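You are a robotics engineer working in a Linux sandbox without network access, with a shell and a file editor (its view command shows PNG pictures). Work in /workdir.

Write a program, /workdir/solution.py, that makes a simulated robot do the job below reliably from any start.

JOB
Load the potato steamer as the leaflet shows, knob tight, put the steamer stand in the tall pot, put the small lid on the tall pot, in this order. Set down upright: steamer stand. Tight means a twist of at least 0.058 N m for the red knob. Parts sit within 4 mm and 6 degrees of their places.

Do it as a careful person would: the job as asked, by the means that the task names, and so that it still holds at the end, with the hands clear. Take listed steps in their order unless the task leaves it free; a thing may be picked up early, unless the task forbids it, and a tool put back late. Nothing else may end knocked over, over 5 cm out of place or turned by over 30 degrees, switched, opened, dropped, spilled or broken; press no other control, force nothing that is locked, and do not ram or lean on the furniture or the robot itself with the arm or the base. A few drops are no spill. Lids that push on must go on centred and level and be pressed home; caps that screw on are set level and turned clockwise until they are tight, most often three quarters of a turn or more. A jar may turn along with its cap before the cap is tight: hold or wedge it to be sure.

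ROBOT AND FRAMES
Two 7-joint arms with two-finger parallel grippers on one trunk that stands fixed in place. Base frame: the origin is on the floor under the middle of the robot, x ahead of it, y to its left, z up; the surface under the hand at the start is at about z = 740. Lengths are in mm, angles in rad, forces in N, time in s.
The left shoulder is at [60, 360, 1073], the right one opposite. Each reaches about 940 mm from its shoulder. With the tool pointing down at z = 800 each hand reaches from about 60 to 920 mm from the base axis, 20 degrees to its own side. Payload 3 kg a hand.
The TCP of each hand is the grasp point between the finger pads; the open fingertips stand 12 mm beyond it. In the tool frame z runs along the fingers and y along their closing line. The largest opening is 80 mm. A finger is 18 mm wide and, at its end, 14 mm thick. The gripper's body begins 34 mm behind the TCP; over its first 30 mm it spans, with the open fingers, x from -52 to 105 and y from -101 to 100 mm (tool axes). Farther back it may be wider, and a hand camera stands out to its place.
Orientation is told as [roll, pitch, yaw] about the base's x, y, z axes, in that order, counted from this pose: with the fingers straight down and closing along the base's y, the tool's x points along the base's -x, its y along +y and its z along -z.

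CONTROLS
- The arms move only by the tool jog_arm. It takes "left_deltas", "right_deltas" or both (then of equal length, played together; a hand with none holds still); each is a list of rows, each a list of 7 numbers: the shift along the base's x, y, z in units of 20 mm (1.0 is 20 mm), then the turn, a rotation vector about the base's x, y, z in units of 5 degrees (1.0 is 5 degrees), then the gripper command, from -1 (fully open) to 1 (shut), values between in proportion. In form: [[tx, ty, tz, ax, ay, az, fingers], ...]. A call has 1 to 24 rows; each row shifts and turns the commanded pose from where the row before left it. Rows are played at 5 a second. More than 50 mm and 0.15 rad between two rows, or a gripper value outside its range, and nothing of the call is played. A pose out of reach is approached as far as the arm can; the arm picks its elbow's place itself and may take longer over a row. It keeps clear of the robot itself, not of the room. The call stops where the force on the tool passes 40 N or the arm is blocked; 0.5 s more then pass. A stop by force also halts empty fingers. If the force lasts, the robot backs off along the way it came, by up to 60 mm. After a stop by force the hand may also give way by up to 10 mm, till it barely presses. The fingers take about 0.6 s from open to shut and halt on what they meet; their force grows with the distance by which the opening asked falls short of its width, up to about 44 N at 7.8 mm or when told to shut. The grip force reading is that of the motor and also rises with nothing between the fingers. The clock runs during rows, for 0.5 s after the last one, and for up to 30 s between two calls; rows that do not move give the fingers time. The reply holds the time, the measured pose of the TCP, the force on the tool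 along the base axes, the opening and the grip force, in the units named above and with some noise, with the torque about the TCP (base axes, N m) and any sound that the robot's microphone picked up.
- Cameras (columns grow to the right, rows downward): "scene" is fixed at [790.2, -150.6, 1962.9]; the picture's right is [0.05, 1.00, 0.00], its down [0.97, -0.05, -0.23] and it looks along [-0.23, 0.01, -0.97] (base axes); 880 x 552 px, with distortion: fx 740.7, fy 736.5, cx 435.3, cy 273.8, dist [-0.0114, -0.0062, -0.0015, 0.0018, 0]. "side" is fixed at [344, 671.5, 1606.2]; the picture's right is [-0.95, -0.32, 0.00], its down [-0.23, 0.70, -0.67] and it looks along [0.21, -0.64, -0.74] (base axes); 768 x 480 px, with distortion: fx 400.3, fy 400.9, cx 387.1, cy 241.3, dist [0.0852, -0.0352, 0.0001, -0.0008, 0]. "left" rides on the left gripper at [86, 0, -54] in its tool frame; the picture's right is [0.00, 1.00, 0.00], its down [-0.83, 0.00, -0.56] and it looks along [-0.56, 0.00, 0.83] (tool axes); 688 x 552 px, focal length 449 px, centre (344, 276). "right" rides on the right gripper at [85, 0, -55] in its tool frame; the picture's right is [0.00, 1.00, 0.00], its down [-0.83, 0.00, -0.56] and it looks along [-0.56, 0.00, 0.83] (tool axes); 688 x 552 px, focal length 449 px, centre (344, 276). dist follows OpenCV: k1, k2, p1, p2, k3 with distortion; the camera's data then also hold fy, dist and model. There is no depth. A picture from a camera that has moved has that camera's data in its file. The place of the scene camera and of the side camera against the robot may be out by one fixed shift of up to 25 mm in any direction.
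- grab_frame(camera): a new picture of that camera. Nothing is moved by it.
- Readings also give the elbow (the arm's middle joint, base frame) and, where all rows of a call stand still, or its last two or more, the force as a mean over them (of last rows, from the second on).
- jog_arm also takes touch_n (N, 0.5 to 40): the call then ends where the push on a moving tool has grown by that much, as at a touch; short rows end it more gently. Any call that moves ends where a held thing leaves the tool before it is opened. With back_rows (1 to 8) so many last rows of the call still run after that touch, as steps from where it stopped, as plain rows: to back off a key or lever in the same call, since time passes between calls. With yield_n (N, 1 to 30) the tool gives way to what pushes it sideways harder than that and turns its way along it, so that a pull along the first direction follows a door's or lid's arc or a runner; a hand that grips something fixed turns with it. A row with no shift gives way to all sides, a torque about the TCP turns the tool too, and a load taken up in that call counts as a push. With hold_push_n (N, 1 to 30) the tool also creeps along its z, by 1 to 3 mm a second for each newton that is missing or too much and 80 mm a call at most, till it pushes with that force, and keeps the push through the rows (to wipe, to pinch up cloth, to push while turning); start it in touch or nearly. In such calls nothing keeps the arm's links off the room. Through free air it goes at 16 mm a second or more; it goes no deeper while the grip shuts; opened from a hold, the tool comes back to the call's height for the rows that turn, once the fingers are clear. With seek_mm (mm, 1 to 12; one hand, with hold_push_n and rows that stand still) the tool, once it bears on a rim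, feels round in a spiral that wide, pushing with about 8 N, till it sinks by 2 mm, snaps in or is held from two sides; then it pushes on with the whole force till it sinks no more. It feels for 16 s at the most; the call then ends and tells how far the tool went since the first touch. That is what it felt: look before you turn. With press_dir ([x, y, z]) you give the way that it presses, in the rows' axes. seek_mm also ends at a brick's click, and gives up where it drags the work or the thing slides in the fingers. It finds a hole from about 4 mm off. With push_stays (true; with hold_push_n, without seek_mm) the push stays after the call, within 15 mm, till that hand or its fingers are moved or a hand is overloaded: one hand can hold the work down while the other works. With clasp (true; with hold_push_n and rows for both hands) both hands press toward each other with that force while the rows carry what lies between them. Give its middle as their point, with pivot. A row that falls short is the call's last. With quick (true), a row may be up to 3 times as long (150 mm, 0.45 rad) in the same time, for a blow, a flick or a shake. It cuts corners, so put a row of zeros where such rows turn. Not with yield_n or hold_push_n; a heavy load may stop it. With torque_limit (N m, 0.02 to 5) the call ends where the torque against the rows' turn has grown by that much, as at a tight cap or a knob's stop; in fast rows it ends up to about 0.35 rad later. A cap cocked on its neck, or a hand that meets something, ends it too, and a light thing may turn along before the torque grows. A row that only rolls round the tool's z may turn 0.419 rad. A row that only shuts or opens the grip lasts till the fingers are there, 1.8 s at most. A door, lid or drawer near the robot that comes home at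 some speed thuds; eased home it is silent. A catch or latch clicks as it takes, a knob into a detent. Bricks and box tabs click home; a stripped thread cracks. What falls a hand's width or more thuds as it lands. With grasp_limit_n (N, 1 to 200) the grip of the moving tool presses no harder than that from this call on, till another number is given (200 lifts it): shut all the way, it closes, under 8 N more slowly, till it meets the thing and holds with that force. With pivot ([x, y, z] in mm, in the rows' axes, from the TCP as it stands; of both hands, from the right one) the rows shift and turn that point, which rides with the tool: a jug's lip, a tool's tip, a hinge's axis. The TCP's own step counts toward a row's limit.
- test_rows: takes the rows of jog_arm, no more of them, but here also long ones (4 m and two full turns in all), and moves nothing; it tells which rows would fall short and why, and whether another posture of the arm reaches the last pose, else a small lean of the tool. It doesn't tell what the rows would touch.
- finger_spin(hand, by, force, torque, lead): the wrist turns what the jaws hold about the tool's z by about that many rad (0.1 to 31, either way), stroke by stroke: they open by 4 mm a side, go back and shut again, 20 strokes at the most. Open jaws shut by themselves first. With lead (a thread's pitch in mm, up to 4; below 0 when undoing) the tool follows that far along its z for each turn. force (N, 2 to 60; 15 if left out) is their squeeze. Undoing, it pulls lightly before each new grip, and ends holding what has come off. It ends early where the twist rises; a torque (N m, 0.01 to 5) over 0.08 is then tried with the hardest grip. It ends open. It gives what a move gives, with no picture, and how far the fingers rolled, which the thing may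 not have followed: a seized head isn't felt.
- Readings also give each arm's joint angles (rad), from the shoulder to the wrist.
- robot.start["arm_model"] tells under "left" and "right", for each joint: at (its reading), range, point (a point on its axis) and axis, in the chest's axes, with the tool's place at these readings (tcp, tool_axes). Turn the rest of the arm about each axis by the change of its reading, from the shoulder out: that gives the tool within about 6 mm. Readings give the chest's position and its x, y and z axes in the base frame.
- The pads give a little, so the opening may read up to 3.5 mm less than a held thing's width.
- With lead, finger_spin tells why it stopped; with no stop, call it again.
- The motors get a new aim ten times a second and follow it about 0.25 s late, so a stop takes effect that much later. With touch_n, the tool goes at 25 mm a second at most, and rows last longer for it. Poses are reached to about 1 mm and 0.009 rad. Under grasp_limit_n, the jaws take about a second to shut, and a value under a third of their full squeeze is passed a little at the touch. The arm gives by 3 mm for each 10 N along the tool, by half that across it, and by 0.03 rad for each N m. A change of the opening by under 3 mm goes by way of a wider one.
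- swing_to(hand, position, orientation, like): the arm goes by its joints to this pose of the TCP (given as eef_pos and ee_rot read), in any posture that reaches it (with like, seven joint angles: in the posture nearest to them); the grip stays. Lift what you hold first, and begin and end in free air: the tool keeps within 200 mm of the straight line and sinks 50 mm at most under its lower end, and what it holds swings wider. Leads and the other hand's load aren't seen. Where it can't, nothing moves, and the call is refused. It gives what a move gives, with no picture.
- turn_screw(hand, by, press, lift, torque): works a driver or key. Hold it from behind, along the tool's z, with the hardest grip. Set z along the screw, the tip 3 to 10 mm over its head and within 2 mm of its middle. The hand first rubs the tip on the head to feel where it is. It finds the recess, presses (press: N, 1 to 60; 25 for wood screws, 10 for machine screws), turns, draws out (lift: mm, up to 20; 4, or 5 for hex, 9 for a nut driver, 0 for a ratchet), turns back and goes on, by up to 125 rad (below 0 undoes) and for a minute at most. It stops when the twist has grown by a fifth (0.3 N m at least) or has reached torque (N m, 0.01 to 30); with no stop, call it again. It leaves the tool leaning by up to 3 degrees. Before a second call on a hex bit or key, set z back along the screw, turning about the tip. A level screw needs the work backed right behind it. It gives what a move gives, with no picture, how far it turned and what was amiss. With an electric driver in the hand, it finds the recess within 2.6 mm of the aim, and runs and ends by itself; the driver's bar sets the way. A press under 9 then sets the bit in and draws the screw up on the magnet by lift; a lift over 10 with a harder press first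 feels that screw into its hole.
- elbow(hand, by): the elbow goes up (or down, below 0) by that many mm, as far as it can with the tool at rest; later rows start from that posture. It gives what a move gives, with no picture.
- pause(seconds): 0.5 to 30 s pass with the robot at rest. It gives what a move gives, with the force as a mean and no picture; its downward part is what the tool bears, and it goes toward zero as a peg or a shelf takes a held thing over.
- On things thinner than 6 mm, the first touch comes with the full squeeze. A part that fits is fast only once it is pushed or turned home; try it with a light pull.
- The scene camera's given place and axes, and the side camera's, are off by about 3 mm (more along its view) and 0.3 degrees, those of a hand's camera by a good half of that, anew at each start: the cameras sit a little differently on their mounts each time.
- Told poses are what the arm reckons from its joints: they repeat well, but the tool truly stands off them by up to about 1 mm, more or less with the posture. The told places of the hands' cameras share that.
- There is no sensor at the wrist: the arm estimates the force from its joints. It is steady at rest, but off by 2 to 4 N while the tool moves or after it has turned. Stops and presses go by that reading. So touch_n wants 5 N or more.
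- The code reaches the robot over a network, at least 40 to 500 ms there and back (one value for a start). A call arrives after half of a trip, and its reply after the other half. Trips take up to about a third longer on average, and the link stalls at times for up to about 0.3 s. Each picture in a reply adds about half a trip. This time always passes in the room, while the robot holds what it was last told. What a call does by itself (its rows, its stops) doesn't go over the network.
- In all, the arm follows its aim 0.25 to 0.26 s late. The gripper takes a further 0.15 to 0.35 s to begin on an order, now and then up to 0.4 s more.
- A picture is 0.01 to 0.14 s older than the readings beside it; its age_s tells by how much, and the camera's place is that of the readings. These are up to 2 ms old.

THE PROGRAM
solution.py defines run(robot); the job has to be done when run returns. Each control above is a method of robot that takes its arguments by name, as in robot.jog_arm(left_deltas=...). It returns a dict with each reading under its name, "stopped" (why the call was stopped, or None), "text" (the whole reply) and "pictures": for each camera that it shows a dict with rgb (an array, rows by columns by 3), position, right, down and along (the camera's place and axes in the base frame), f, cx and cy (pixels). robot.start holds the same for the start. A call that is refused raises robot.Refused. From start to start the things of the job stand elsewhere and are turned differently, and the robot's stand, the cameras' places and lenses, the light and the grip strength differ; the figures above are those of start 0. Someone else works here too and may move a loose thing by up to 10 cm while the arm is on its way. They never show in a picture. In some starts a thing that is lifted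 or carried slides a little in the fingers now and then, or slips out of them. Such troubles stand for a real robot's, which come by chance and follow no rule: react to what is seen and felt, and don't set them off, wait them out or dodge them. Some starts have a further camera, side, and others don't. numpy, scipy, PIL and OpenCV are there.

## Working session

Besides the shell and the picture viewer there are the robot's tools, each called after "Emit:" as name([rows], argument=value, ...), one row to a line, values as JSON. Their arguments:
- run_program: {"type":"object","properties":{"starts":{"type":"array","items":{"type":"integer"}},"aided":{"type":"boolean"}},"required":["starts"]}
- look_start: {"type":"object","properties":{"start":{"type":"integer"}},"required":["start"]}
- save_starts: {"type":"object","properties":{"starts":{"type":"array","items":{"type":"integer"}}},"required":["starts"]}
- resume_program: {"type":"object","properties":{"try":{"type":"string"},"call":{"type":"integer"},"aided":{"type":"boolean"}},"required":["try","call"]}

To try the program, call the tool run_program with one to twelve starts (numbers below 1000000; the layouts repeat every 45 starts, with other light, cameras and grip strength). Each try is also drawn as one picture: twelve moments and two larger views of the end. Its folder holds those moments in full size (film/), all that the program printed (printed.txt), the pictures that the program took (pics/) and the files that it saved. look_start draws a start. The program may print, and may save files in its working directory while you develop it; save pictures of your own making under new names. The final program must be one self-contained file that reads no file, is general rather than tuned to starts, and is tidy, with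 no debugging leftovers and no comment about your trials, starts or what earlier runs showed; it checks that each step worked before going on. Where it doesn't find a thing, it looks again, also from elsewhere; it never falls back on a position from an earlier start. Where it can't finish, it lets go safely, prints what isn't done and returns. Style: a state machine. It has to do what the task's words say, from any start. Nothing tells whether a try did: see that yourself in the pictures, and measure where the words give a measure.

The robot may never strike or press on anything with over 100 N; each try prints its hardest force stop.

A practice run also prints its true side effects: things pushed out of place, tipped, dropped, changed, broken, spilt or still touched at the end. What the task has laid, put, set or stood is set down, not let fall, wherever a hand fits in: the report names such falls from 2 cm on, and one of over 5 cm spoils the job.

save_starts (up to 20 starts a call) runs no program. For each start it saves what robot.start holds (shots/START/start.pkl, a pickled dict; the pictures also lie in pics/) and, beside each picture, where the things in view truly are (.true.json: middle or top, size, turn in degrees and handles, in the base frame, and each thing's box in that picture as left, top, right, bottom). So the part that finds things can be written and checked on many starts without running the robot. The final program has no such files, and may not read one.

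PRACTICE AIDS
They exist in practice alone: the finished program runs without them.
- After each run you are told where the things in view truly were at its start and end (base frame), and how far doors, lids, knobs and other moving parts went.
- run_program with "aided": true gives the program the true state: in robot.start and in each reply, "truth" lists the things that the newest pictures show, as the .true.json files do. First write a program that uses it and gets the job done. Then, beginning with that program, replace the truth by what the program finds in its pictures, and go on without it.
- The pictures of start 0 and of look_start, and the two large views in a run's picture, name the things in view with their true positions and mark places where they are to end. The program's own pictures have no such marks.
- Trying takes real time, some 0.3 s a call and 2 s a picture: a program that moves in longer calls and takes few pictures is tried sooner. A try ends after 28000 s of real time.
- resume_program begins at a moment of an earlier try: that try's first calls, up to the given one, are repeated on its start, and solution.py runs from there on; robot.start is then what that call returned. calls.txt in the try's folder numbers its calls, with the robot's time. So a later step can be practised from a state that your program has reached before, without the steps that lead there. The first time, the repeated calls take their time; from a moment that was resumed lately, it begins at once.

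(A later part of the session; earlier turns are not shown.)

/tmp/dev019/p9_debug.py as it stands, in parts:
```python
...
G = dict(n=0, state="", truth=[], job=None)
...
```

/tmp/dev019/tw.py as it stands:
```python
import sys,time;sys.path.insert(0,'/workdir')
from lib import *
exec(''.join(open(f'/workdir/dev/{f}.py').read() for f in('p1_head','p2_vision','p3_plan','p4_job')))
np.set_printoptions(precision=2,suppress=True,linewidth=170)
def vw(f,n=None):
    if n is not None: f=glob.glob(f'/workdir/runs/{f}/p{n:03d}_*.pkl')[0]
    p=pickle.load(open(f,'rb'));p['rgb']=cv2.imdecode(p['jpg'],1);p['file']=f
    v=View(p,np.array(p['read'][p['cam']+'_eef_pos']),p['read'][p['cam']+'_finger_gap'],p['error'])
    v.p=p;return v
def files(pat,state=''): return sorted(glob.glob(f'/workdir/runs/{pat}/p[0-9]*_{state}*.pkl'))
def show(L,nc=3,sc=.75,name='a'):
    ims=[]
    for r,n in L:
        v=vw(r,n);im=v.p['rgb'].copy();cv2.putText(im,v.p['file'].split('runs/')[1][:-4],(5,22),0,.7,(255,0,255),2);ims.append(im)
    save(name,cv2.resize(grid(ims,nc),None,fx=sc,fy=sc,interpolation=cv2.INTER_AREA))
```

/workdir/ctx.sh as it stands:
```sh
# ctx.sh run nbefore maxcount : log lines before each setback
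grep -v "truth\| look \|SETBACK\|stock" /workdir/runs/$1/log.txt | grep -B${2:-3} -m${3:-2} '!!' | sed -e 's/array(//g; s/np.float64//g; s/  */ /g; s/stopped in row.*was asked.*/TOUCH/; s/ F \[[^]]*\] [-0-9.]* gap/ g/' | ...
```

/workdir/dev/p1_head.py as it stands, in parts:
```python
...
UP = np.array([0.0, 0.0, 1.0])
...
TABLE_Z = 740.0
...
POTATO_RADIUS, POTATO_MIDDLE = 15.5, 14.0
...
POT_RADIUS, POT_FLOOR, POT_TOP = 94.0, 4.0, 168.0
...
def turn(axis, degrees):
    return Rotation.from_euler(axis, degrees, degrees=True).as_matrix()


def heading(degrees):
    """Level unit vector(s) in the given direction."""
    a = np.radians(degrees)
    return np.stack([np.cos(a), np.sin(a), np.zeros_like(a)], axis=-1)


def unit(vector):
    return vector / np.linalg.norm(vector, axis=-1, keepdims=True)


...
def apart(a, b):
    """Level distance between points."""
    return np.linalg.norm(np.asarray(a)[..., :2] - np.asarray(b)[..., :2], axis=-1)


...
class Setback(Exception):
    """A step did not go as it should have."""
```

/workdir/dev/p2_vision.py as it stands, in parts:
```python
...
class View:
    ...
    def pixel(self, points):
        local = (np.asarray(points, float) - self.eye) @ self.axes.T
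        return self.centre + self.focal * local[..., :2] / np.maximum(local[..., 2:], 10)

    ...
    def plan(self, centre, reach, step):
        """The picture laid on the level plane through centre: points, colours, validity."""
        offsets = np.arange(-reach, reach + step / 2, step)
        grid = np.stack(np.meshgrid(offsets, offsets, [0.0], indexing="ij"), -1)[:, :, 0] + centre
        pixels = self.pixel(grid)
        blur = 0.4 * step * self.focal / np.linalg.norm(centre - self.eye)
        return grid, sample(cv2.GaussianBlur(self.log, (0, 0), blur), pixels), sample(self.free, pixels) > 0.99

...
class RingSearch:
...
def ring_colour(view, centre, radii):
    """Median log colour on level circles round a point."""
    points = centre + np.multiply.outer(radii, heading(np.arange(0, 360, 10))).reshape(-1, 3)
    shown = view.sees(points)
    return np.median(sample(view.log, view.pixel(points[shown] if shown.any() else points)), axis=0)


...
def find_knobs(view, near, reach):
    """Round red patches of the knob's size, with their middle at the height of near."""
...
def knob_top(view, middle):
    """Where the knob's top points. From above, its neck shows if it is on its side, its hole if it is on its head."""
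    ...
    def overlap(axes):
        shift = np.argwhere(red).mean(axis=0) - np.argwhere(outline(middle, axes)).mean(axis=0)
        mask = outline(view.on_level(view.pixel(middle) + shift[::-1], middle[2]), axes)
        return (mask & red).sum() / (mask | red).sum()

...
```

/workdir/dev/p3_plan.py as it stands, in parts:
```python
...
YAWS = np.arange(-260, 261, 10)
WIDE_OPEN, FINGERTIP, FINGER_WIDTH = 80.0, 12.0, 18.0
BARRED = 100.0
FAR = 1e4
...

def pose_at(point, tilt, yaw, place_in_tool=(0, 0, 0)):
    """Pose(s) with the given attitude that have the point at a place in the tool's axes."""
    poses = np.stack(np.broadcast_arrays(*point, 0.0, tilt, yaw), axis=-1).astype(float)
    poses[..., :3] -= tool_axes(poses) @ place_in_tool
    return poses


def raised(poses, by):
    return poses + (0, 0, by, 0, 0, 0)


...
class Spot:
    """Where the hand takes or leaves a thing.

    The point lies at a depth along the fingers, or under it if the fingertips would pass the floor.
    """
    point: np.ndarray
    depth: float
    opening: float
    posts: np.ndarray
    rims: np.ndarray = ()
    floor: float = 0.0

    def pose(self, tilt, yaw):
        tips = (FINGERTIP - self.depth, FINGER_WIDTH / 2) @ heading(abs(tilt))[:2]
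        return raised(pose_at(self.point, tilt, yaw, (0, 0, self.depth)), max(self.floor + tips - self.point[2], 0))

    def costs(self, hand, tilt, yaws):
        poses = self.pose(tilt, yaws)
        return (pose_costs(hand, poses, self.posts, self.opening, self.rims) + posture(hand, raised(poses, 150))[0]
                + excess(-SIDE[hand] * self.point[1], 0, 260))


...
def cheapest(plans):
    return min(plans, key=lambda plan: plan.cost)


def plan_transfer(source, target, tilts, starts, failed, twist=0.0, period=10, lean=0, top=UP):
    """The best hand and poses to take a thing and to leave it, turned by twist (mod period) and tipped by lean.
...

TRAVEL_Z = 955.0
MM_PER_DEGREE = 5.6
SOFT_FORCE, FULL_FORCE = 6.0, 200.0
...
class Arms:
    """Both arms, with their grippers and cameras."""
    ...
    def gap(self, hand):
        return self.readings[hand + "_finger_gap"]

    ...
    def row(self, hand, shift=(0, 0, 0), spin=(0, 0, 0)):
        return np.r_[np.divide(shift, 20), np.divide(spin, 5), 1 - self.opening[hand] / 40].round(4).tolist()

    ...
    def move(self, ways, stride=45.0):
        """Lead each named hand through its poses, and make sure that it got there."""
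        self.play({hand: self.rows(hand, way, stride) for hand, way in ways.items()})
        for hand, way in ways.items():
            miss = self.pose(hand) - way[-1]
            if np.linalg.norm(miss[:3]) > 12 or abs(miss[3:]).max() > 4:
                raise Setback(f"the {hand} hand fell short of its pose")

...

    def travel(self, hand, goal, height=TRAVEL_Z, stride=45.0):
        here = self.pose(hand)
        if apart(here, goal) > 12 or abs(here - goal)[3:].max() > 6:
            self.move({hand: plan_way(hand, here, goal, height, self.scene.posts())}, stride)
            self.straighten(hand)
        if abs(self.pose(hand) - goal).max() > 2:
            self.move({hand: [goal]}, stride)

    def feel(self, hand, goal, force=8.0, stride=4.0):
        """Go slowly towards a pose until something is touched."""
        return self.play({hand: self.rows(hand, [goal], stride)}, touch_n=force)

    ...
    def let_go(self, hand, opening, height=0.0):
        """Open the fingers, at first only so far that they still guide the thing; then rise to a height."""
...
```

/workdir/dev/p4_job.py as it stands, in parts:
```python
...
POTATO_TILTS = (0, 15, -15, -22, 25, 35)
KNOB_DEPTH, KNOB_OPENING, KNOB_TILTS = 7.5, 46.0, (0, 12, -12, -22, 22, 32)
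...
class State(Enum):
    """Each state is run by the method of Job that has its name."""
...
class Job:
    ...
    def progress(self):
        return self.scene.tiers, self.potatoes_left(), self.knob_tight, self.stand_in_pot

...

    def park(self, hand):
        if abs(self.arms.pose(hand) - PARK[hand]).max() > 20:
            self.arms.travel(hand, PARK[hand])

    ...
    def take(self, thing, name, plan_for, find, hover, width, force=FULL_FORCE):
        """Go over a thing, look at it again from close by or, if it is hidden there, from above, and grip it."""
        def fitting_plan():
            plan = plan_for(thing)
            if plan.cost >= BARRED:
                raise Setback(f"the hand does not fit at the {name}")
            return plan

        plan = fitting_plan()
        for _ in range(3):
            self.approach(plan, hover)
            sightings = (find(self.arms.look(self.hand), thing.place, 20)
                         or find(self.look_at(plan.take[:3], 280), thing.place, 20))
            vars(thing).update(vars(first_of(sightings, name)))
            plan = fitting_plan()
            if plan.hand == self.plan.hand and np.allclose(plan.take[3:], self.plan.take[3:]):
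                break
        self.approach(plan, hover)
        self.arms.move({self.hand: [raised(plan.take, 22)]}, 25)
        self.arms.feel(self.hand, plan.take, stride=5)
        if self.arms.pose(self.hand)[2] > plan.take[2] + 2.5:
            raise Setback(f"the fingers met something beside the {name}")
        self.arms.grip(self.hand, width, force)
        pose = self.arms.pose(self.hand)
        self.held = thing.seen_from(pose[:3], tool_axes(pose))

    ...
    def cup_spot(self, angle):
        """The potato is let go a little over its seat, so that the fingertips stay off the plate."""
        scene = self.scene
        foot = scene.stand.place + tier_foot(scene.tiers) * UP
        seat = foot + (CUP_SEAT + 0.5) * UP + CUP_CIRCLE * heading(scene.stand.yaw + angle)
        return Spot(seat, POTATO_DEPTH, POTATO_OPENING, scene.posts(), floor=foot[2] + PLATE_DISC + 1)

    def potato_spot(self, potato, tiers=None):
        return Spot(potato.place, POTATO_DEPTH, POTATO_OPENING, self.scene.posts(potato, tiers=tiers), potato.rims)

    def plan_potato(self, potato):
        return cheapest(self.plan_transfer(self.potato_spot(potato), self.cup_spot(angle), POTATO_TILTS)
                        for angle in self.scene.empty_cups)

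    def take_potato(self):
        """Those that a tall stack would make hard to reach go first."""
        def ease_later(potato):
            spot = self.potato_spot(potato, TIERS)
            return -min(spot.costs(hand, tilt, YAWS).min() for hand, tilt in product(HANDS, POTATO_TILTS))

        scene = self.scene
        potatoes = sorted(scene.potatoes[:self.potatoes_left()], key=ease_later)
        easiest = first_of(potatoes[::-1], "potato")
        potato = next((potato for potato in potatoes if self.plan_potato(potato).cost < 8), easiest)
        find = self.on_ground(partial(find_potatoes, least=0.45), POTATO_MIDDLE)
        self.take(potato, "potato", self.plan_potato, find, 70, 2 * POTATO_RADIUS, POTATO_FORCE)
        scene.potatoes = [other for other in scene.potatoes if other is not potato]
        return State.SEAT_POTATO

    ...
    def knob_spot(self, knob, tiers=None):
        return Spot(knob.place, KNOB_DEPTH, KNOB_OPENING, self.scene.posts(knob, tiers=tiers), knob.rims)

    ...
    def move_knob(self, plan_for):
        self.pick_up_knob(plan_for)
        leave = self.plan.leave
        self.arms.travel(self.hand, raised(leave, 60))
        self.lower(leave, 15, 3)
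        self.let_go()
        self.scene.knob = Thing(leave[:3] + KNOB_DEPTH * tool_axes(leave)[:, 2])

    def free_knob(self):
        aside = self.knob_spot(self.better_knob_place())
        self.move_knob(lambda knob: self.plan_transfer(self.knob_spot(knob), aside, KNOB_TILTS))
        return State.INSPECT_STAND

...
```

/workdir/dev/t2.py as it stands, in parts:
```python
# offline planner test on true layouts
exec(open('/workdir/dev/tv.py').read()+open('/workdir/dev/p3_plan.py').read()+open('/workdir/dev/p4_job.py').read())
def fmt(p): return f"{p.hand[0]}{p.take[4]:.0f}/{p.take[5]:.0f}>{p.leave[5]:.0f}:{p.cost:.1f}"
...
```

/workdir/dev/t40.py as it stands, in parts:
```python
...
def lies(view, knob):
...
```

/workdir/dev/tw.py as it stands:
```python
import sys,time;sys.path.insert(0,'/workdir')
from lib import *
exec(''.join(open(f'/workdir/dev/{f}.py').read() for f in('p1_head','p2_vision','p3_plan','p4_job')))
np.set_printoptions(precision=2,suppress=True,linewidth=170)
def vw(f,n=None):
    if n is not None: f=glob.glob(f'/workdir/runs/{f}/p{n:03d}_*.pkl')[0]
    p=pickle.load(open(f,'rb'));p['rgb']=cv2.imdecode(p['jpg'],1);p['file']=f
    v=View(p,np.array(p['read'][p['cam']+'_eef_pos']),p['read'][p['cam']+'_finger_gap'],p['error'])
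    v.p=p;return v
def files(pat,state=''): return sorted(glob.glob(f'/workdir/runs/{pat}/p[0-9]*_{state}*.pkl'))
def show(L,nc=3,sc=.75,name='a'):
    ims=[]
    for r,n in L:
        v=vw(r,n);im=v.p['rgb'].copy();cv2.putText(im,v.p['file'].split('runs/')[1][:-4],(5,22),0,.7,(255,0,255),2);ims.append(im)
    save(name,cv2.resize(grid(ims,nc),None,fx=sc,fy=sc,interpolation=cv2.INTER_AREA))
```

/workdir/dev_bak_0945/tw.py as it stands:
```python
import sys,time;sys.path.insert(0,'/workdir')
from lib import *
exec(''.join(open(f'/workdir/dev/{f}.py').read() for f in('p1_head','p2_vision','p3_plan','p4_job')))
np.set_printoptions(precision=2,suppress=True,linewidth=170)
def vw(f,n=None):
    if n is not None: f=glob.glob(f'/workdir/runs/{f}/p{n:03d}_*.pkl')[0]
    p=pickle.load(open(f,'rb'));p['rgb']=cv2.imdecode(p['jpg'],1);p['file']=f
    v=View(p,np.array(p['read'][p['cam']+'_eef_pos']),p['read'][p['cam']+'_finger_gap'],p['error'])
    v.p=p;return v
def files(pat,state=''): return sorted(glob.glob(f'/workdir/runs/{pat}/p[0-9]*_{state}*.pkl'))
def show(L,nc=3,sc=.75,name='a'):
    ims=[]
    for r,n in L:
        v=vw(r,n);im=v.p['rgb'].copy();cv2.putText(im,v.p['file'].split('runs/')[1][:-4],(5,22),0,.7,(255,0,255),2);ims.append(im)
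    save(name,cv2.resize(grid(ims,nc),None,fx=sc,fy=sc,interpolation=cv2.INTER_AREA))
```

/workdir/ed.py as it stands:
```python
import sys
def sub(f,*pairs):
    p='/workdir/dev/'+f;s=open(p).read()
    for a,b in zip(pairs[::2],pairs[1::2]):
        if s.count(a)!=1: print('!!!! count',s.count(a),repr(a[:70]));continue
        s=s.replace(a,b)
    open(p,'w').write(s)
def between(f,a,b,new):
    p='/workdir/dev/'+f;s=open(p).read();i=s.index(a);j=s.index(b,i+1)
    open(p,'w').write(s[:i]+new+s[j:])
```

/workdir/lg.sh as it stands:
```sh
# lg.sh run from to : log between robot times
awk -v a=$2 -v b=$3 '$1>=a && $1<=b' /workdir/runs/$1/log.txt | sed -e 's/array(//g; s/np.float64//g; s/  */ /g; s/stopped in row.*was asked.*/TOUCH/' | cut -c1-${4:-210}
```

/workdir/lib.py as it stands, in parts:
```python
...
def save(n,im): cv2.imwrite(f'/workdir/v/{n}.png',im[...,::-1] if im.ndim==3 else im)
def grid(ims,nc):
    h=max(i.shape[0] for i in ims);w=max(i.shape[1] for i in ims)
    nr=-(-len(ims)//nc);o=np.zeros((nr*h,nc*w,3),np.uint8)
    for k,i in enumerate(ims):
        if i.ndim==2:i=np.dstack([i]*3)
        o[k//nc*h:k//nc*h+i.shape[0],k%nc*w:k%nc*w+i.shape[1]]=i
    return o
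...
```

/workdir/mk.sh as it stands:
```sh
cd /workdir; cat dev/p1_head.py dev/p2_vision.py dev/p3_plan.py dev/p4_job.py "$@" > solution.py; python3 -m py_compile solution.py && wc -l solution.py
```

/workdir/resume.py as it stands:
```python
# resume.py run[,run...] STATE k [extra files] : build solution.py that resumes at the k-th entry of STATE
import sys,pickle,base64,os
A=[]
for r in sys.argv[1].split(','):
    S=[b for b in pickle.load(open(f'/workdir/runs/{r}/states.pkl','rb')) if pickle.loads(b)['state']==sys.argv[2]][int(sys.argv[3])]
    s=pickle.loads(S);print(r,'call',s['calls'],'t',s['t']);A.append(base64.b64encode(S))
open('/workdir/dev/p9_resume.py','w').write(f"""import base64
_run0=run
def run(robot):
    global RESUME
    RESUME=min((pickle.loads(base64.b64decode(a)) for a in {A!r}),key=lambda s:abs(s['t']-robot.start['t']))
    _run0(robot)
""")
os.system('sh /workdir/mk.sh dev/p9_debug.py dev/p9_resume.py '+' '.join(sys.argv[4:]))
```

```bash
cd /workdir && python3 - <<'E'
from ed import *
sub('p3_plan.py', '''def pose_at(point, tilt, yaw, place_in_tool=(0, 0, 0)):''', '''def pose_at(point, tilt, yaw, place_in_tool=(0, 0, 0), roll=0):''',
'np.broadcast_arrays(*point, 0.0, tilt, yaw)', 'np.broadcast_arrays(*point, roll, tilt, yaw)',
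'''    floor: float = 0.0

    def pose(self, tilt, yaw):
        tips = (FINGERTIP - self.depth, FINGER_WIDTH / 2) @ heading(abs(tilt))[:2]
        return raised(pose_at(self.point, tilt, yaw, (0, 0, self.depth)), max(self.floor + tips - self.point[2], 0))
''', '''    floor: float = 0.0
    roll: float = 0.0

    def pose(self, tilt, yaw):
        corner = (FINGER_WIDTH / 2, self.opening / 2 + FINGER_THICKNESS, FINGERTIP - self.depth)
        tips = self.point[2] - abs(turn("xy", (self.roll, tilt))[2]) @ corner
        return raised(pose_at(self.point, tilt, yaw, (0, 0, self.depth), self.roll), max(self.floor - tips, 0))
''',
'WIDE_OPEN, FINGERTIP, FINGER_WIDTH = 80.0, 12.0, 18.0', 'WIDE_OPEN, FINGERTIP, FINGER_WIDTH, FINGER_THICKNESS = 80.0, 12.0, 18.0, 14.0',
'''TRAVEL_Z = 955.0
''', '''TRAVEL_Z, POT_ROOM = 955.0, 330.0
''',
'''        if abs(self.pose(hand) - goal).max() > 2:
            self.move({hand: [goal]}, stride)
''', '''        pot = self.scene.pot
        if pot and apart(goal, pot.place) < POT_ROOM and goal[2] < min(self.pose(hand)[2] - 5, TABLE_Z + POT_TOP):
            if self.feel(hand, goal, 12, 6):
                raise Setback("the hand met something on its way down")
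        elif abs(self.pose(hand) - goal).max() > 2:
            self.move({hand: [goal]}, stride)
''', '''    def travel(self, hand, goal, height=TRAVEL_Z, stride=45.0):
''', '''    def travel(self, hand, goal, height=TRAVEL_Z, stride=45.0):
        """Up, across and down. Near the pot, which someone may have shifted, the hand feels its way down."""
''')
sub('p4_job.py', '''        self.arms.move({self.hand: [raised(plan.take, 22)]}, 25)
''', '''        self.arms.travel(self.hand, raised(plan.take, 22), stride=25)
''', '''plan.take[2] + 2.5:''', '''plan.take[2] + 2.5 + min(self.setbacks[self.progress()], 2):''',
'''    def park(self, hand):
''', '''    def plan_tight_grip(self, source, target, tilts):
        """Where room is short, the hand also leans sideways, and takes a thing at another tilt than it leaves it."""
        plans = [self.plan_transfer(source, target, tilts)]
        if plans[0].cost > AWKWARD:
            source = replace(source, floor=source.point[2] - POTATO_MIDDLE + 1)
            others = [self.plan_transfer(replace(source, roll=roll), target, (*tilts, 45), lean=lean)
                      for roll, lean in product((0, 12, -12), (0, 20, -20))]
            plans += [replace(plan, cost=plan.cost + AWKWARD / 2) for plan in others]
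        return cheapest(plans)

    def park(self, hand):
''',
'''    def plan_potato(self, potato):
        return cheapest(self.plan_transfer(self.potato_spot(potato), self.cup_spot(angle), POTATO_TILTS)
''', '''    def plan_potato(self, potato, planner):
        return cheapest(planner(self.potato_spot(potato), self.cup_spot(angle), POTATO_TILTS)
''',
'''        potato = next((potato for potato in potatoes if self.plan_potato(potato).cost < 8), easiest)
''', '''        potato = next((one for one in potatoes if self.plan_potato(one, self.plan_transfer).cost < AWKWARD), easiest)
        plan_for = partial(self.plan_potato, planner=self.plan_tight_grip)
''', 'self.take(potato, "potato", self.plan_potato,', 'self.take(potato, "potato", plan_for,',
'self.move_knob(lambda knob: self.plan_transfer(self.knob_spot(knob), aside, KNOB_TILTS))', 'self.move_knob(lambda knob: self.plan_tight_grip(self.knob_spot(knob), aside, KNOB_TILTS))')
sub('p3_plan.py', 'BARRED = 100.0', 'AWKWARD, BARRED = 8.0, 100.0')
E
python3 resume.py 036_start2347 TAKE_POTATO 4 dev/x7.py; grep "== TAKE_POT" runs/036_start2347/log.txt | head -6; cat dev/x7.py
```

```text
1874 solution.py
036_start2347 call 192 t 363.9
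 100.0 == TAKE_POTATO (1, 9, False, False)
 163.8 == TAKE_POTATO (1, 8, False, False)
 199.4 == TAKE_POTATO (1, 7, False, False)
 301.7 == TAKE_POTATO (2, 6, False, False)
 363.9 == TAKE_POTATO (2, 6, False, False)
 396.3 == TAKE_POTATO (2, 5, False, False)
def stop(self): return State.FINISH
Job.take_stand = stop; Job.finish = stop
```

```bash
cd /workdir && cat > dev/x10.py <<'E'
Job.tighten_knob = lambda self: (self.let_go(), State.FINISH)[1]
E
python3 resume.py 036_start2347 TAKE_POTATO 3 dev/x10.py
```

```text
1873 solution.py
036_start2347 call 159 t 301.7
```

Emit:
resume_program(try="036_start2347", call=159, aided=true)

```text
start 2347: the program ran to its end; ended at 679 s after 207 calls; force stops 0; side effects: none; picture: runs/037_start2347/film.png
truly, at the start (base frame, mm): steamer stand middle [736.0, 26.0, 819.0], turned -79.0 degrees; steaming plate middle [610.0, 365.0, 765.0], turned -90.0 degrees; scrubbed potato middle [522.0, -46.0, 754.0], turned -81.0 degrees; scrubbed potato middle [509.0, -203.0, 754.0], turned 148.0 degrees; scrubbed potato middle [507.0, -306.0, 754.0], turned 91.0 degrees; steaming plate middle [610.0, 195.0, 765.0], turned -90.0 degrees; scrubbed potato middle [576.0, 52.0, 754.0], turned -38.0 degrees; scrubbed potato middle [514.0, 42.0, 754.0], turned 12.0 degrees; scrubbed potato middle [569.0, -236.0, 758.0], turned 101.0 degrees; steaming plate middle [770.0, 365.0, 765.0], turned -90.0 degrees; scrubbed potato middle [783.0, -342.0, 754.0], turned -176.0 degrees; scrubbed potato middle [835.0, 7.0, 754.0], turned 93.0 degrees; scrubbed potato middle [627.0, -34.0, 754.0], turned -103.0 degrees; red knob middle [744.0, 152.0, 757.0], turned -17.0 degrees; tall pot middle [641.0, -457.0,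 824.0], turned -2.0 degrees; small lid middle [820.0, -190.0, 771.0], turned -90.0 degrees
truly, at the end (base frame, mm): steamer stand middle [735.0, 27.0, 819.0], turned -79.0 degrees; steaming plate middle [736.0, 28.0, 823.0], turned -26.0 degrees; scrubbed potato middle [753.0, 65.0, 819.0], turned -32.0 degrees; scrubbed potato middle [696.0, 26.0, 861.0], turned -93.0 degrees; scrubbed potato middle [757.0, -9.0, 777.0], turned -87.0 degrees; steaming plate middle [736.0, 27.0, 781.0], turned -27.0 degrees; scrubbed potato middle [692.0, 24.0, 776.0], turned 4.0 degrees; scrubbed potato middle [762.0, -9.0, 860.0], turned -103.0 degrees; scrubbed potato middle [761.0, -9.0, 819.0], turned 87.0 degrees; steaming plate middle [736.0, 27.0, 865.0], turned -147.0 degrees; scrubbed potato middle [756.0, 66.0, 860.0], turned -84.0 degrees; scrubbed potato middle [755.0, 64.0, 777.0], turned 26.0 degrees; scrubbed potato middle [693.0, 24.0, 818.0], turned -125.0 degrees; red knob middle [735.0, 27.0, 905.0], turned 106.0 degrees; tall pot middle [734.0, -491.0, 824.0], turned -2.0 degrees; small lid middle [820.0, -190.0, 771.0], turned -90.0 degrees
Could not take a potato: the hand met something on its way down.
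Not done: knob not tight, stand not in the pot, lid not on the pot.
```

```bash
cd /workdir && sh ctx.sh 037_start2347 2 1 150; grep " plan " runs/037_start2347/log.txt | grep "\-34" | sed -e 's/array(//g; s/np.float64//g; s/  */ /g' | cut -c1-170; python3 resume.py 036_start2545 FREE_KNOB 1 dev/x10.py
```

```text
 320.2 move r 1 [ 782.4 -340.8 830.4 -0.4 25.3 80.1] g 50.0 0.1 [ 15 53 -12 74 -17 61 -64] 
 321.7 feel r 8 [ 783.1 -339.7 821.6 -0.4 25.8 79.6] g 50.0 0.1 [ 15 55 -12 73 -17 62 -63] TOUCH
 321.7 !! the hand met something on its way down
1873 solution.py
036_start2545 call 378 t 673.6
```

Emit:
resume_program(try="036_start2545", call=378, aided=true)

```text
start 2545: the program ran to its end; ended at 929 s after 161 calls; force stops 0; side effects: none; picture: runs/038_start2545/film.png
truly, at the start (base frame, mm): steamer stand middle [695.0, 60.0, 819.0], turned -90.0 degrees; steaming plate middle [584.0, 432.0, 765.0], turned 1.0 degrees; scrubbed potato middle [790.0, 18.0, 754.0], turned 172.0 degrees; scrubbed potato middle [601.0, 46.0, 754.0], turned -103.0 degrees; scrubbed potato middle [562.0, 107.0, 754.0], turned -100.0 degrees; steaming plate middle [610.0, 245.0, 765.0], turned -90.0 degrees; scrubbed potato middle [541.0, -6.0, 754.0], turned -170.0 degrees; scrubbed potato middle [819.0, 98.0, 754.0], turned -138.0 degrees; scrubbed potato middle [616.0, -190.0, 758.0], turned 84.0 degrees; steaming plate middle [776.0, 310.0, 765.0], turned -1.0 degrees; scrubbed potato middle [666.0, -115.0, 758.0], turned 176.0 degrees; scrubbed potato middle [606.0, -60.0, 758.0], turned -125.0 degrees; scrubbed potato middle [508.0, -207.0, 754.0], turned -171.0 degrees; red knob middle [504.0, 305.0, 753.0], turned 177.0 degrees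; tall pot middle [673.0, -399.0, 824.0], turned 61.0 degrees; small lid middle [820.0, -140.0, 771.0], turned -90.0 degrees
truly, at the end (base frame, mm): steamer stand middle [694.0, 60.0, 819.0], turned -90.0 degrees; steaming plate middle [694.0, 60.0, 865.0], turned -29.0 degrees; scrubbed potato middle [650.0, 58.0, 777.0], turned 132.0 degrees; scrubbed potato middle [714.0, 25.0, 777.0], turned -55.0 degrees; scrubbed potato middle [652.0, 59.0, 819.0], turned -92.0 degrees; steaming plate middle [694.0, 60.0, 781.0], turned -29.0 degrees; scrubbed potato middle [715.0, 100.0, 819.0], turned -49.0 degrees; scrubbed potato middle [714.0, 100.0, 777.0], turned 163.0 degrees; scrubbed potato middle [714.0, 97.0, 860.0], turned 63.0 degrees; steaming plate middle [694.0, 60.0, 823.0], turned -28.0 degrees; scrubbed potato middle [716.0, 22.0, 861.0], turned 104.0 degrees; scrubbed potato middle [716.0, 25.0, 819.0], turned -144.0 degrees; scrubbed potato middle [651.0, 59.0, 861.0], turned -61.0 degrees; red knob middle [694.0, 60.0, 905.0], turned -16.0 degrees; tall pot middle [673.0, -399.0, 824.0], turned 61.0 degrees; small lid middle [820.0, -140.0, 771.0], turned -90.0 degrees
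Not done: knob not tight, stand not in the pot, lid not on the pot.
```

```bash
cd /workdir && for r in 038_start2545 036_start1680 036_start2251 036_start2299 036_start2395 036_start2498; do grep "==" runs/$r/log.txt | awk '/SET_KNOB|FREE_KNOB \(3/{f=1} f{printf "%d %s ", $1,$3}' | sed 's/INSPECT/I/g'; echo; done; grep " plan \|knob z" runs/038_start2545/log.txt | sed -e 's/array(//g; s/np.float64//g; s/  */ /g' | cut -c1-170
```

```text
673 FREE_KNOB 699 I_STAND 702 I_KNOB 708 RIGHT_KNOB 728 I_KNOB 732 RIGHT_KNOB 751 I_KNOB 755 RIGHT_KNOB 775 I_KNOB 778 RIGHT_KNOB 800 I_KNOB 804 RIGHT_KNOB 824 I_KNOB 827 RIGHT_KNOB 848 I_KNOB 852 RIGHT_KNOB 872 I_KNOB 876 RIGHT_KNOB 896 I_KNOB 900 TAKE_KNOB 909 SET_KNOB 919 TIGHTEN_KNOB 923 FINISH 
593 SET_KNOB 596 RECOVER 604 SURVEY 622 I_STAND 639 I_KNOB 644 RIGHT_KNOB 669 I_KNOB 676 RIGHT_KNOB 701 I_KNOB 708 TAKE_KNOB 717 SET_KNOB 727 TIGHTEN_KNOB 884 I_STAND 886 CENTRE_POTATO 908 I_STAND 910 TAKE_STAND 930 LOWER_STAND 986 I_POT 988 CENTRE_STAND 1006 I_POT 1008 TAKE_LID 1019 SET_LID 1021 RECOVER 1027 SURVEY 1044 TAKE_LID 1066 SET_LID 1079 I_LID 1082 FINISH 
584 SET_KNOB 587 RECOVER 595 SURVEY 622 I_STAND 642 I_KNOB 646 TAKE_KNOB 660 SET_KNOB 711 TIGHTEN_KNOB 901 I_STAND 904 TAKE_STAND 927 LOWER_STAND 982 I_POT 985 TAKE_LID 997 SET_LID 1011 I_LID 1014 FINISH 
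475 SET_KNOB 479 RECOVER 485 SURVEY 505 I_STAND 522 CENTRE_POTATO 541 I_STAND 544 I_KNOB 553 RIGHT_KNOB 582 I_KNOB 592 TAKE_KNOB 601 SET_KNOB 611 TIGHTEN_KNOB 777 I_STAND 780 TAKE_STAND 803 LOWER_STAND 857 I_POT 860 TAKE_LID 870 SET_LID 883 I_LID 886 FINISH 
537 SET_KNOB 539 RECOVER 547 SURVEY 570 I_STAND 590 I_KNOB 594 TAKE_KNOB 604 SET_KNOB 613 TIGHTEN_KNOB 781 I_STAND 786 CENTRE_POTATO 799 I_STAND 801 TAKE_STAND 825 LOWER_STAND 828 RECOVER 833 SURVEY 858 I_STAND 876 CENTRE_POTATO 896 I_STAND 898 CENTRE_POTATO 918 I_STAND 921 TAKE_STAND 943 LOWER_STAND 1002 I_POT 1006 TAKE_LID 1016 SET_LID 1029 I_LID 1031 FINISH 
564 SET_KNOB 567 RECOVER 573 SURVEY 597 I_STAND 617 I_KNOB 629 RIGHT_KNOB 655 I_KNOB 665 TAKE_KNOB 674 SET_KNOB 686 TIGHTEN_KNOB 878 I_STAND 882 TAKE_STAND 909 LOWER_STAND 969 I_POT 972 TAKE_LID 983 SET_LID 996 I_LID 999 FINISH 
 689.3 plan Plan(cost=(3.4486424040322112), hand='left', take=[656.8, 145.1, 760.9, 0. , 32. , 100. ]), leave=[791. , 306.3, 764.1, 0. , 32. , 100. ]), opening=46.0)
 717.5 plan Plan(cost=(-0.17953593458519157), hand='left', take=[791.6, 302.6, 766. , 0. , 0. , 0. ]), leave=[791.6, 302.6, 766. , 0. , 0. , 60. ]), opening=46.0)
 740.6 plan Plan(cost=(-0.1833484249934546), hand='left', take=[792.5, 302.7, 766. , 0. , 0. , 0. ]), leave=[792.5, 302.7, 766. , 0. , 0. , 60. ]), opening=46.0)
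 764.3 plan Plan(cost=(-0.1861837216473301), hand='left', take=[793.2, 303.5, 766. , 0. , 0. , 0. ]), leave=[793.2, 303.5, 766. , 0. , 0. , 60. ]), opening=46.0)
 787.8 plan Plan(cost=(-0.18705885365647135), hand='left', take=[793.4, 303.5, 766. , 0. , 0. , 0. ]), leave=[793.4, 303.5, 766. , 0. , 0. , 60. ]), opening=46.0)
 813.1 plan Plan(cost=(-0.1879077292645741), hand='left', take=[793.6, 304.3, 766. , 0. , 0. , 0. ]), leave=[793.6, 304.3, 766. , 0. , 0. , 60. ]), opening=46.0)
 836.8 plan Plan(cost=(-0.18799043944080773), hand='left', take=[793.6, 304. , 766. , 0. , 0. , 0. ]), leave=[793.6, 304. , 766. , 0. , 0. , 60. ]), opening=46.0)
 861.3 plan Plan(cost=(-0.1923094684583403), hand='left', take=[794.6, 303.5, 766. , 0. , 0. , 0. ]), leave=[794.6, 303.5, 766. , 0. , 0. , 60. ]), opening=46.0)
 885.1 plan Plan(cost=(-0.1928055081949004), hand='left', take=[794.8, 303.5, 766. , 0. , 0. , 0. ]), leave=[794.8, 303.5, 766. , 0. , 0. , 60. ]), opening=46.0)
 909.1 plan Plan(cost=(-0.35717655121642167), hand='left', take=[795.4, 303.9, 766. , 0. , 0. , 0. ]), leave=[695., 61., 914., 0., 0., 0.]), opening=46.0)
 913.8 knob z 976.5 tcp [694.1 59.5 984.4]
```

```bash
cd /workdir && cat > dev/t47.py <<'E'
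exec(open('dev/tw.py').read())
exec(open('dev/t40.py').read().split('\n',1)[1].split('for f in files')[0])
ims=[]
for f in files('03[5-9]*','INSPECT_KNOB'):
    v=vw(f); T=[t for t in v.p['truth'] if 'knob' in t['name']]
    k=find_knobs(v,np.array(T[0]['centre']),40)[0]
    print(f.split('runs/')[1][:-17],T[0]['tilt'],np.array(lies(v,k)),'ang',round(np.degrees(np.arccos(unit(v.eye-k.place)[2]))),knob_top(v,k.place))
    im=cv2.resize(cv2.getRectSubPix(v.rgb,(80,80),tuple(map(float,v.pixel(k.place)))),None,fx=2,fy=2);ims.append(im)
save('a',grid(ims,8))
E
python3 dev/t47.py; sh lg.sh 036_start2251 660 711 150 | grep "feel\|knob z"  | sed 's/ F \[[^]]*\] [-0-9.]* gap/ g/'
```

```text
035_start1726/p050 0 [ 0.93  0.94  0.91 20.  ] ang 10 [0. 0. 1.]
035_start1726/p052 90 [ 0.84  0.84  0.9  80.  ] ang 11 [0.17 0.98 0.  ]
035_start1726/p055 180 [  0.95   0.96   0.9  190.  ] ang 7 [ 0.  0. -1.]
035_start1726/p057 90 [  0.86   0.87   0.94 260.  ] ang 1 [-0.17 -0.98  0.  ]
035_start1726/p059 0 [  0.96   0.97   0.9  100.  ] ang 3 [0. 0. 1.]
036_start1680/p066 0 [  0.96   0.97   0.89 110.  ] ang 0 [0. 0. 1.]
036_start1680/p077 180 [ 0.94  0.95  0.89 30.  ] ang 0 [ 0.  0. -1.]
036_start1680/p079 90 [  0.87   0.87   0.94 210.  ] ang 1 [-0.87 -0.5   0.  ]
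036_start1680/p081 0 [  0.96   0.96   0.89 270.  ] ang 2 [0. 0. 1.]
036_start2251/p064 0 [  0.93   0.95   0.91 300.  ] ang 10 [0. 0. 1.]
036_start2299/p064 90 [  0.87   0.87   0.95 290.  ] ang 0 [ 0.34 -0.94  0.  ]
036_start2299/p066 0 [0.97 0.96 0.9  0.  ] ang 1 [0. 0. 1.]
036_start2395/p054 0 [  0.9    0.94   0.9  320.  ] ang 10 [0. 0. 1.]
036_start2395/p065 0 [ 0.92  0.94  0.9  20.  ] ang 10 [0. 0. 1.]
036_start2443/p073 108 [ 0.9   0.9   0.94 90.  ] ang 2 [0. 1. 0.]
036_start2443/p083 108 [ 0.9   0.89  0.95 90.  ] ang 3 [0. 1. 0.]
036_start2498/p063 90 [  0.86   0.87   0.93 280.  ] ang 1 [ 0.17 -0.98  0.  ]
036_start2498/p065 0 [  0.96   0.96   0.89 100.  ] ang 2 [0. 0. 1.]
036_start2545/p059 0 [  0.95   0.96   0.89 190.  ] ang 0 [0. 0. 1.]
038_start2545/p073 0 [ 0.92  0.94  0.92 20.  ] ang 21 [0.94 0.34 0.  ]
038_start2545/p075 0 [0.92 0.95 0.93 0.  ] ang 21 [1. 0. 0.]
038_start2545/p077 0 [0.91 0.93 0.91 0.  ] ang 21 [1. 0. 0.]
038_start2545/p079 0 [0.91 0.93 0.92 0.  ] ang 21 [1. 0. 0.]
038_start2545/p081 0 [0.91 0.93 0.92 0.  ] ang 21 [1. 0. 0.]
038_start2545/p083 0 [0.91 0.94 0.92 0.  ] ang 21 [1. 0. 0.]
038_start2545/p085 0 [ 0.91  0.93  0.91 20.  ] ang 21 [0.94 0.34 0.  ]
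038_start2545/p087 0 [ 0.91  0.94  0.92 20.  ] ang 21 [0.94 0.34 0.  ]
038_start2545/p089 0 [ 0.92  0.93  0.92 20.  ] ang 21 [0.94 0.34 0.  ]
 670.2 knob z 976.0 tcp [592.8 64.7 982.9]
```

View /workdir/v/a.png

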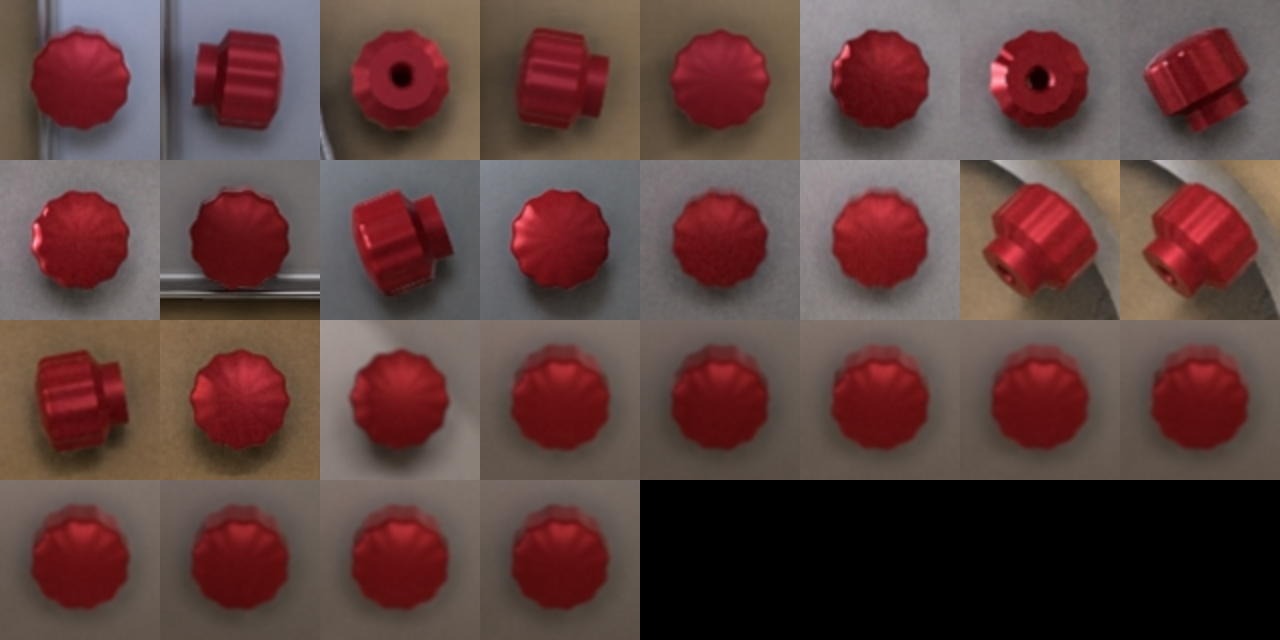

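```bash
cd /workdir && python3 - <<'E'
from ed import *
between('p2_vision.py', '    holed = ring_colour(', '\n\ndef knob_on_rod', '''    sideways = max((turn("yz", (90, yaw)) for yaw in range(0, 360, 10)), key=overlap)
    if overlap(sideways) > max(overlap(np.eye(3)), overlap(turn("y", 180))) + 0.01:
        return sideways[:, 2]
    hole, face = (ring_colour(view, middle + 12 * UP, [radius])[0] for radius in (1, 6))
    return -UP if face - hole > 0.6 else UP
''')
E
python3 dev/t47.py | awk '{print $2, $(NF-2),$(NF-1),$NF}' | sort | uniq -c
cat > dev/x4.py <<'E'
# emulated slips
_pl4 = Arms.play
SL = {}
def pl4(self, rows, **o):
    j = G["job"]
    if not SL:
        rng = np.random.default_rng(int(self.readings["left_eef_pos"][0] * 10) + 1)
        SL.update(THREAD_PLATE=[rng.integers(3), rng.integers(7, 13)], SEAT_POTATO=[rng.integers(9), rng.integers(5, 12)], SET_LID=[0, rng.integers(6, 15)])
    s = SL.get(G["state"])
    if s and G.get("seen") != len(STATES) and j.hand in rows:
        G["seen"] = len(STATES); s[0] -= 1
        if s[0] == -1:
            r = [list(x) for x in rows[j.hand]][:s[1] + 7]
            r += [self.row(j.hand) for _ in range(s[1] + 7 - len(r))]
            for x in r[s[1]:s[1] + 3]: x[6] = 1 - (self.gap(j.hand) + 10) / 40
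            rows = {j.hand: r}; print("EMULATED slip", G["state"], s[1])
    return _pl4(self, rows, **o)
Arms.play = pl4
E
for f in runs/03[46]*/log.txt runs/026*/log.txt runs/032*/log.txt; do awk -v f=$f '/== /{s=$3;t=$1} / plan /{p=$0} /left the tool/ {sub(/.*take=array/,"",p); printf "%s %s dt %.1f %s -> ", substr(f,6,13), s, $1-t, substr(p,1,26); a=$0; sub(/.*stopped in/,"",a); print $3,$4,$5,$6,$7,$8,substr(a,1,8)}' $f; done
```

```text
     19 0 [0. 0. 1.]
      2 108 [0. 1. 0.]
      2 180 [-0. -0. -1.]
      1 90 -0.5 0. ]
      1 90 -0.94 0. ]
      2 90 -0.98 0. ]
      1 90 0.98 0. ]
034_start1626 THREAD_PLATE dt 2.4 ([459.4, 244.8, 781.5,   0 -> l 15 [ 498.9 195.8 1014.2  row 9 (
034_start1772 THREAD_PLATE dt 2.2 ([500.4, 205. , 781.9,   0 -> l 16 [ 508.2 194.6 1005.6  row 8 (
034_start1818 SET_KNOB dt 3.5 ([689.1,  18. , 762. ,   0 -> r 42 [660.8 16.5 961.5 0.1  row 14 
034_start1864 SET_LID dt 2.2 ([ 769.4, -190.1,  800.4,  -> r 22 [ 769.6 -190.9 942.2  row 7 (
034_start2049 TIGHTEN_KNOB dt 44.8 ([415. , 204.8, 766. ,   0 -> r 2 [496.2 22.3 907. 0.1  row 2 (
036_start1680 SET_LID dt 2.3 ([ 769.6, -140.8,  799.6,  -> r 24 [ 769.2 -140.7 996.5  row 9 (
036_start2251 TIGHTEN_KNOB dt 120.0 ([ 685.2,  207.5,  766. ,  -> l 2 [598.8 66.4 905.3 0.2  row 2 (
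036_start2395 LOWER_STAND dt 2.8 ([495.7,  43.7, 904.9,   0 -> r 143 [495.8 44. 961.4 -0.1  row 12 
036_start2443 THREAD_PLATE dt 2.1 ([442. , 253.6, 782.3,   0 -> l 15 [ 469.9 220. 1009.  row 8 (
026_start279/ THREAD_PLATE dt 2.5 ([526.7, 325. , 781.1,   0 -> l 12 [ 523.3 222.6 1022.8  row 9 (
026_start427/ TIGHTEN_KNOB dt 132.7 ([713.7, 150.7, 766. ,   0 -> l 2 [655.1 20.7 902.9 0.3  row 2 (
026_start473/ TIGHTEN_KNOB dt 42.4 ([498. , 122.8, 762. ,   0 -> r 2 [682.7 65. 906.6 0.  row 1 (
032_start1137 THREAD_PLATE dt 2.2 ([561.2, 165.8, 779.5,   0 -> l 10 [ 583.6 123.6 1021.5  row 9 (
```

```bash
cd /workdir && sh mk.sh dev/p9_debug.py dev/x4.py; python3 -c "print([s%45 for s in (2702,2750,2798,2847,2895,2943,2992,3043)])"
```

```text
1887 solution.py
[2, 5, 8, 12, 15, 18, 22, 28]
```

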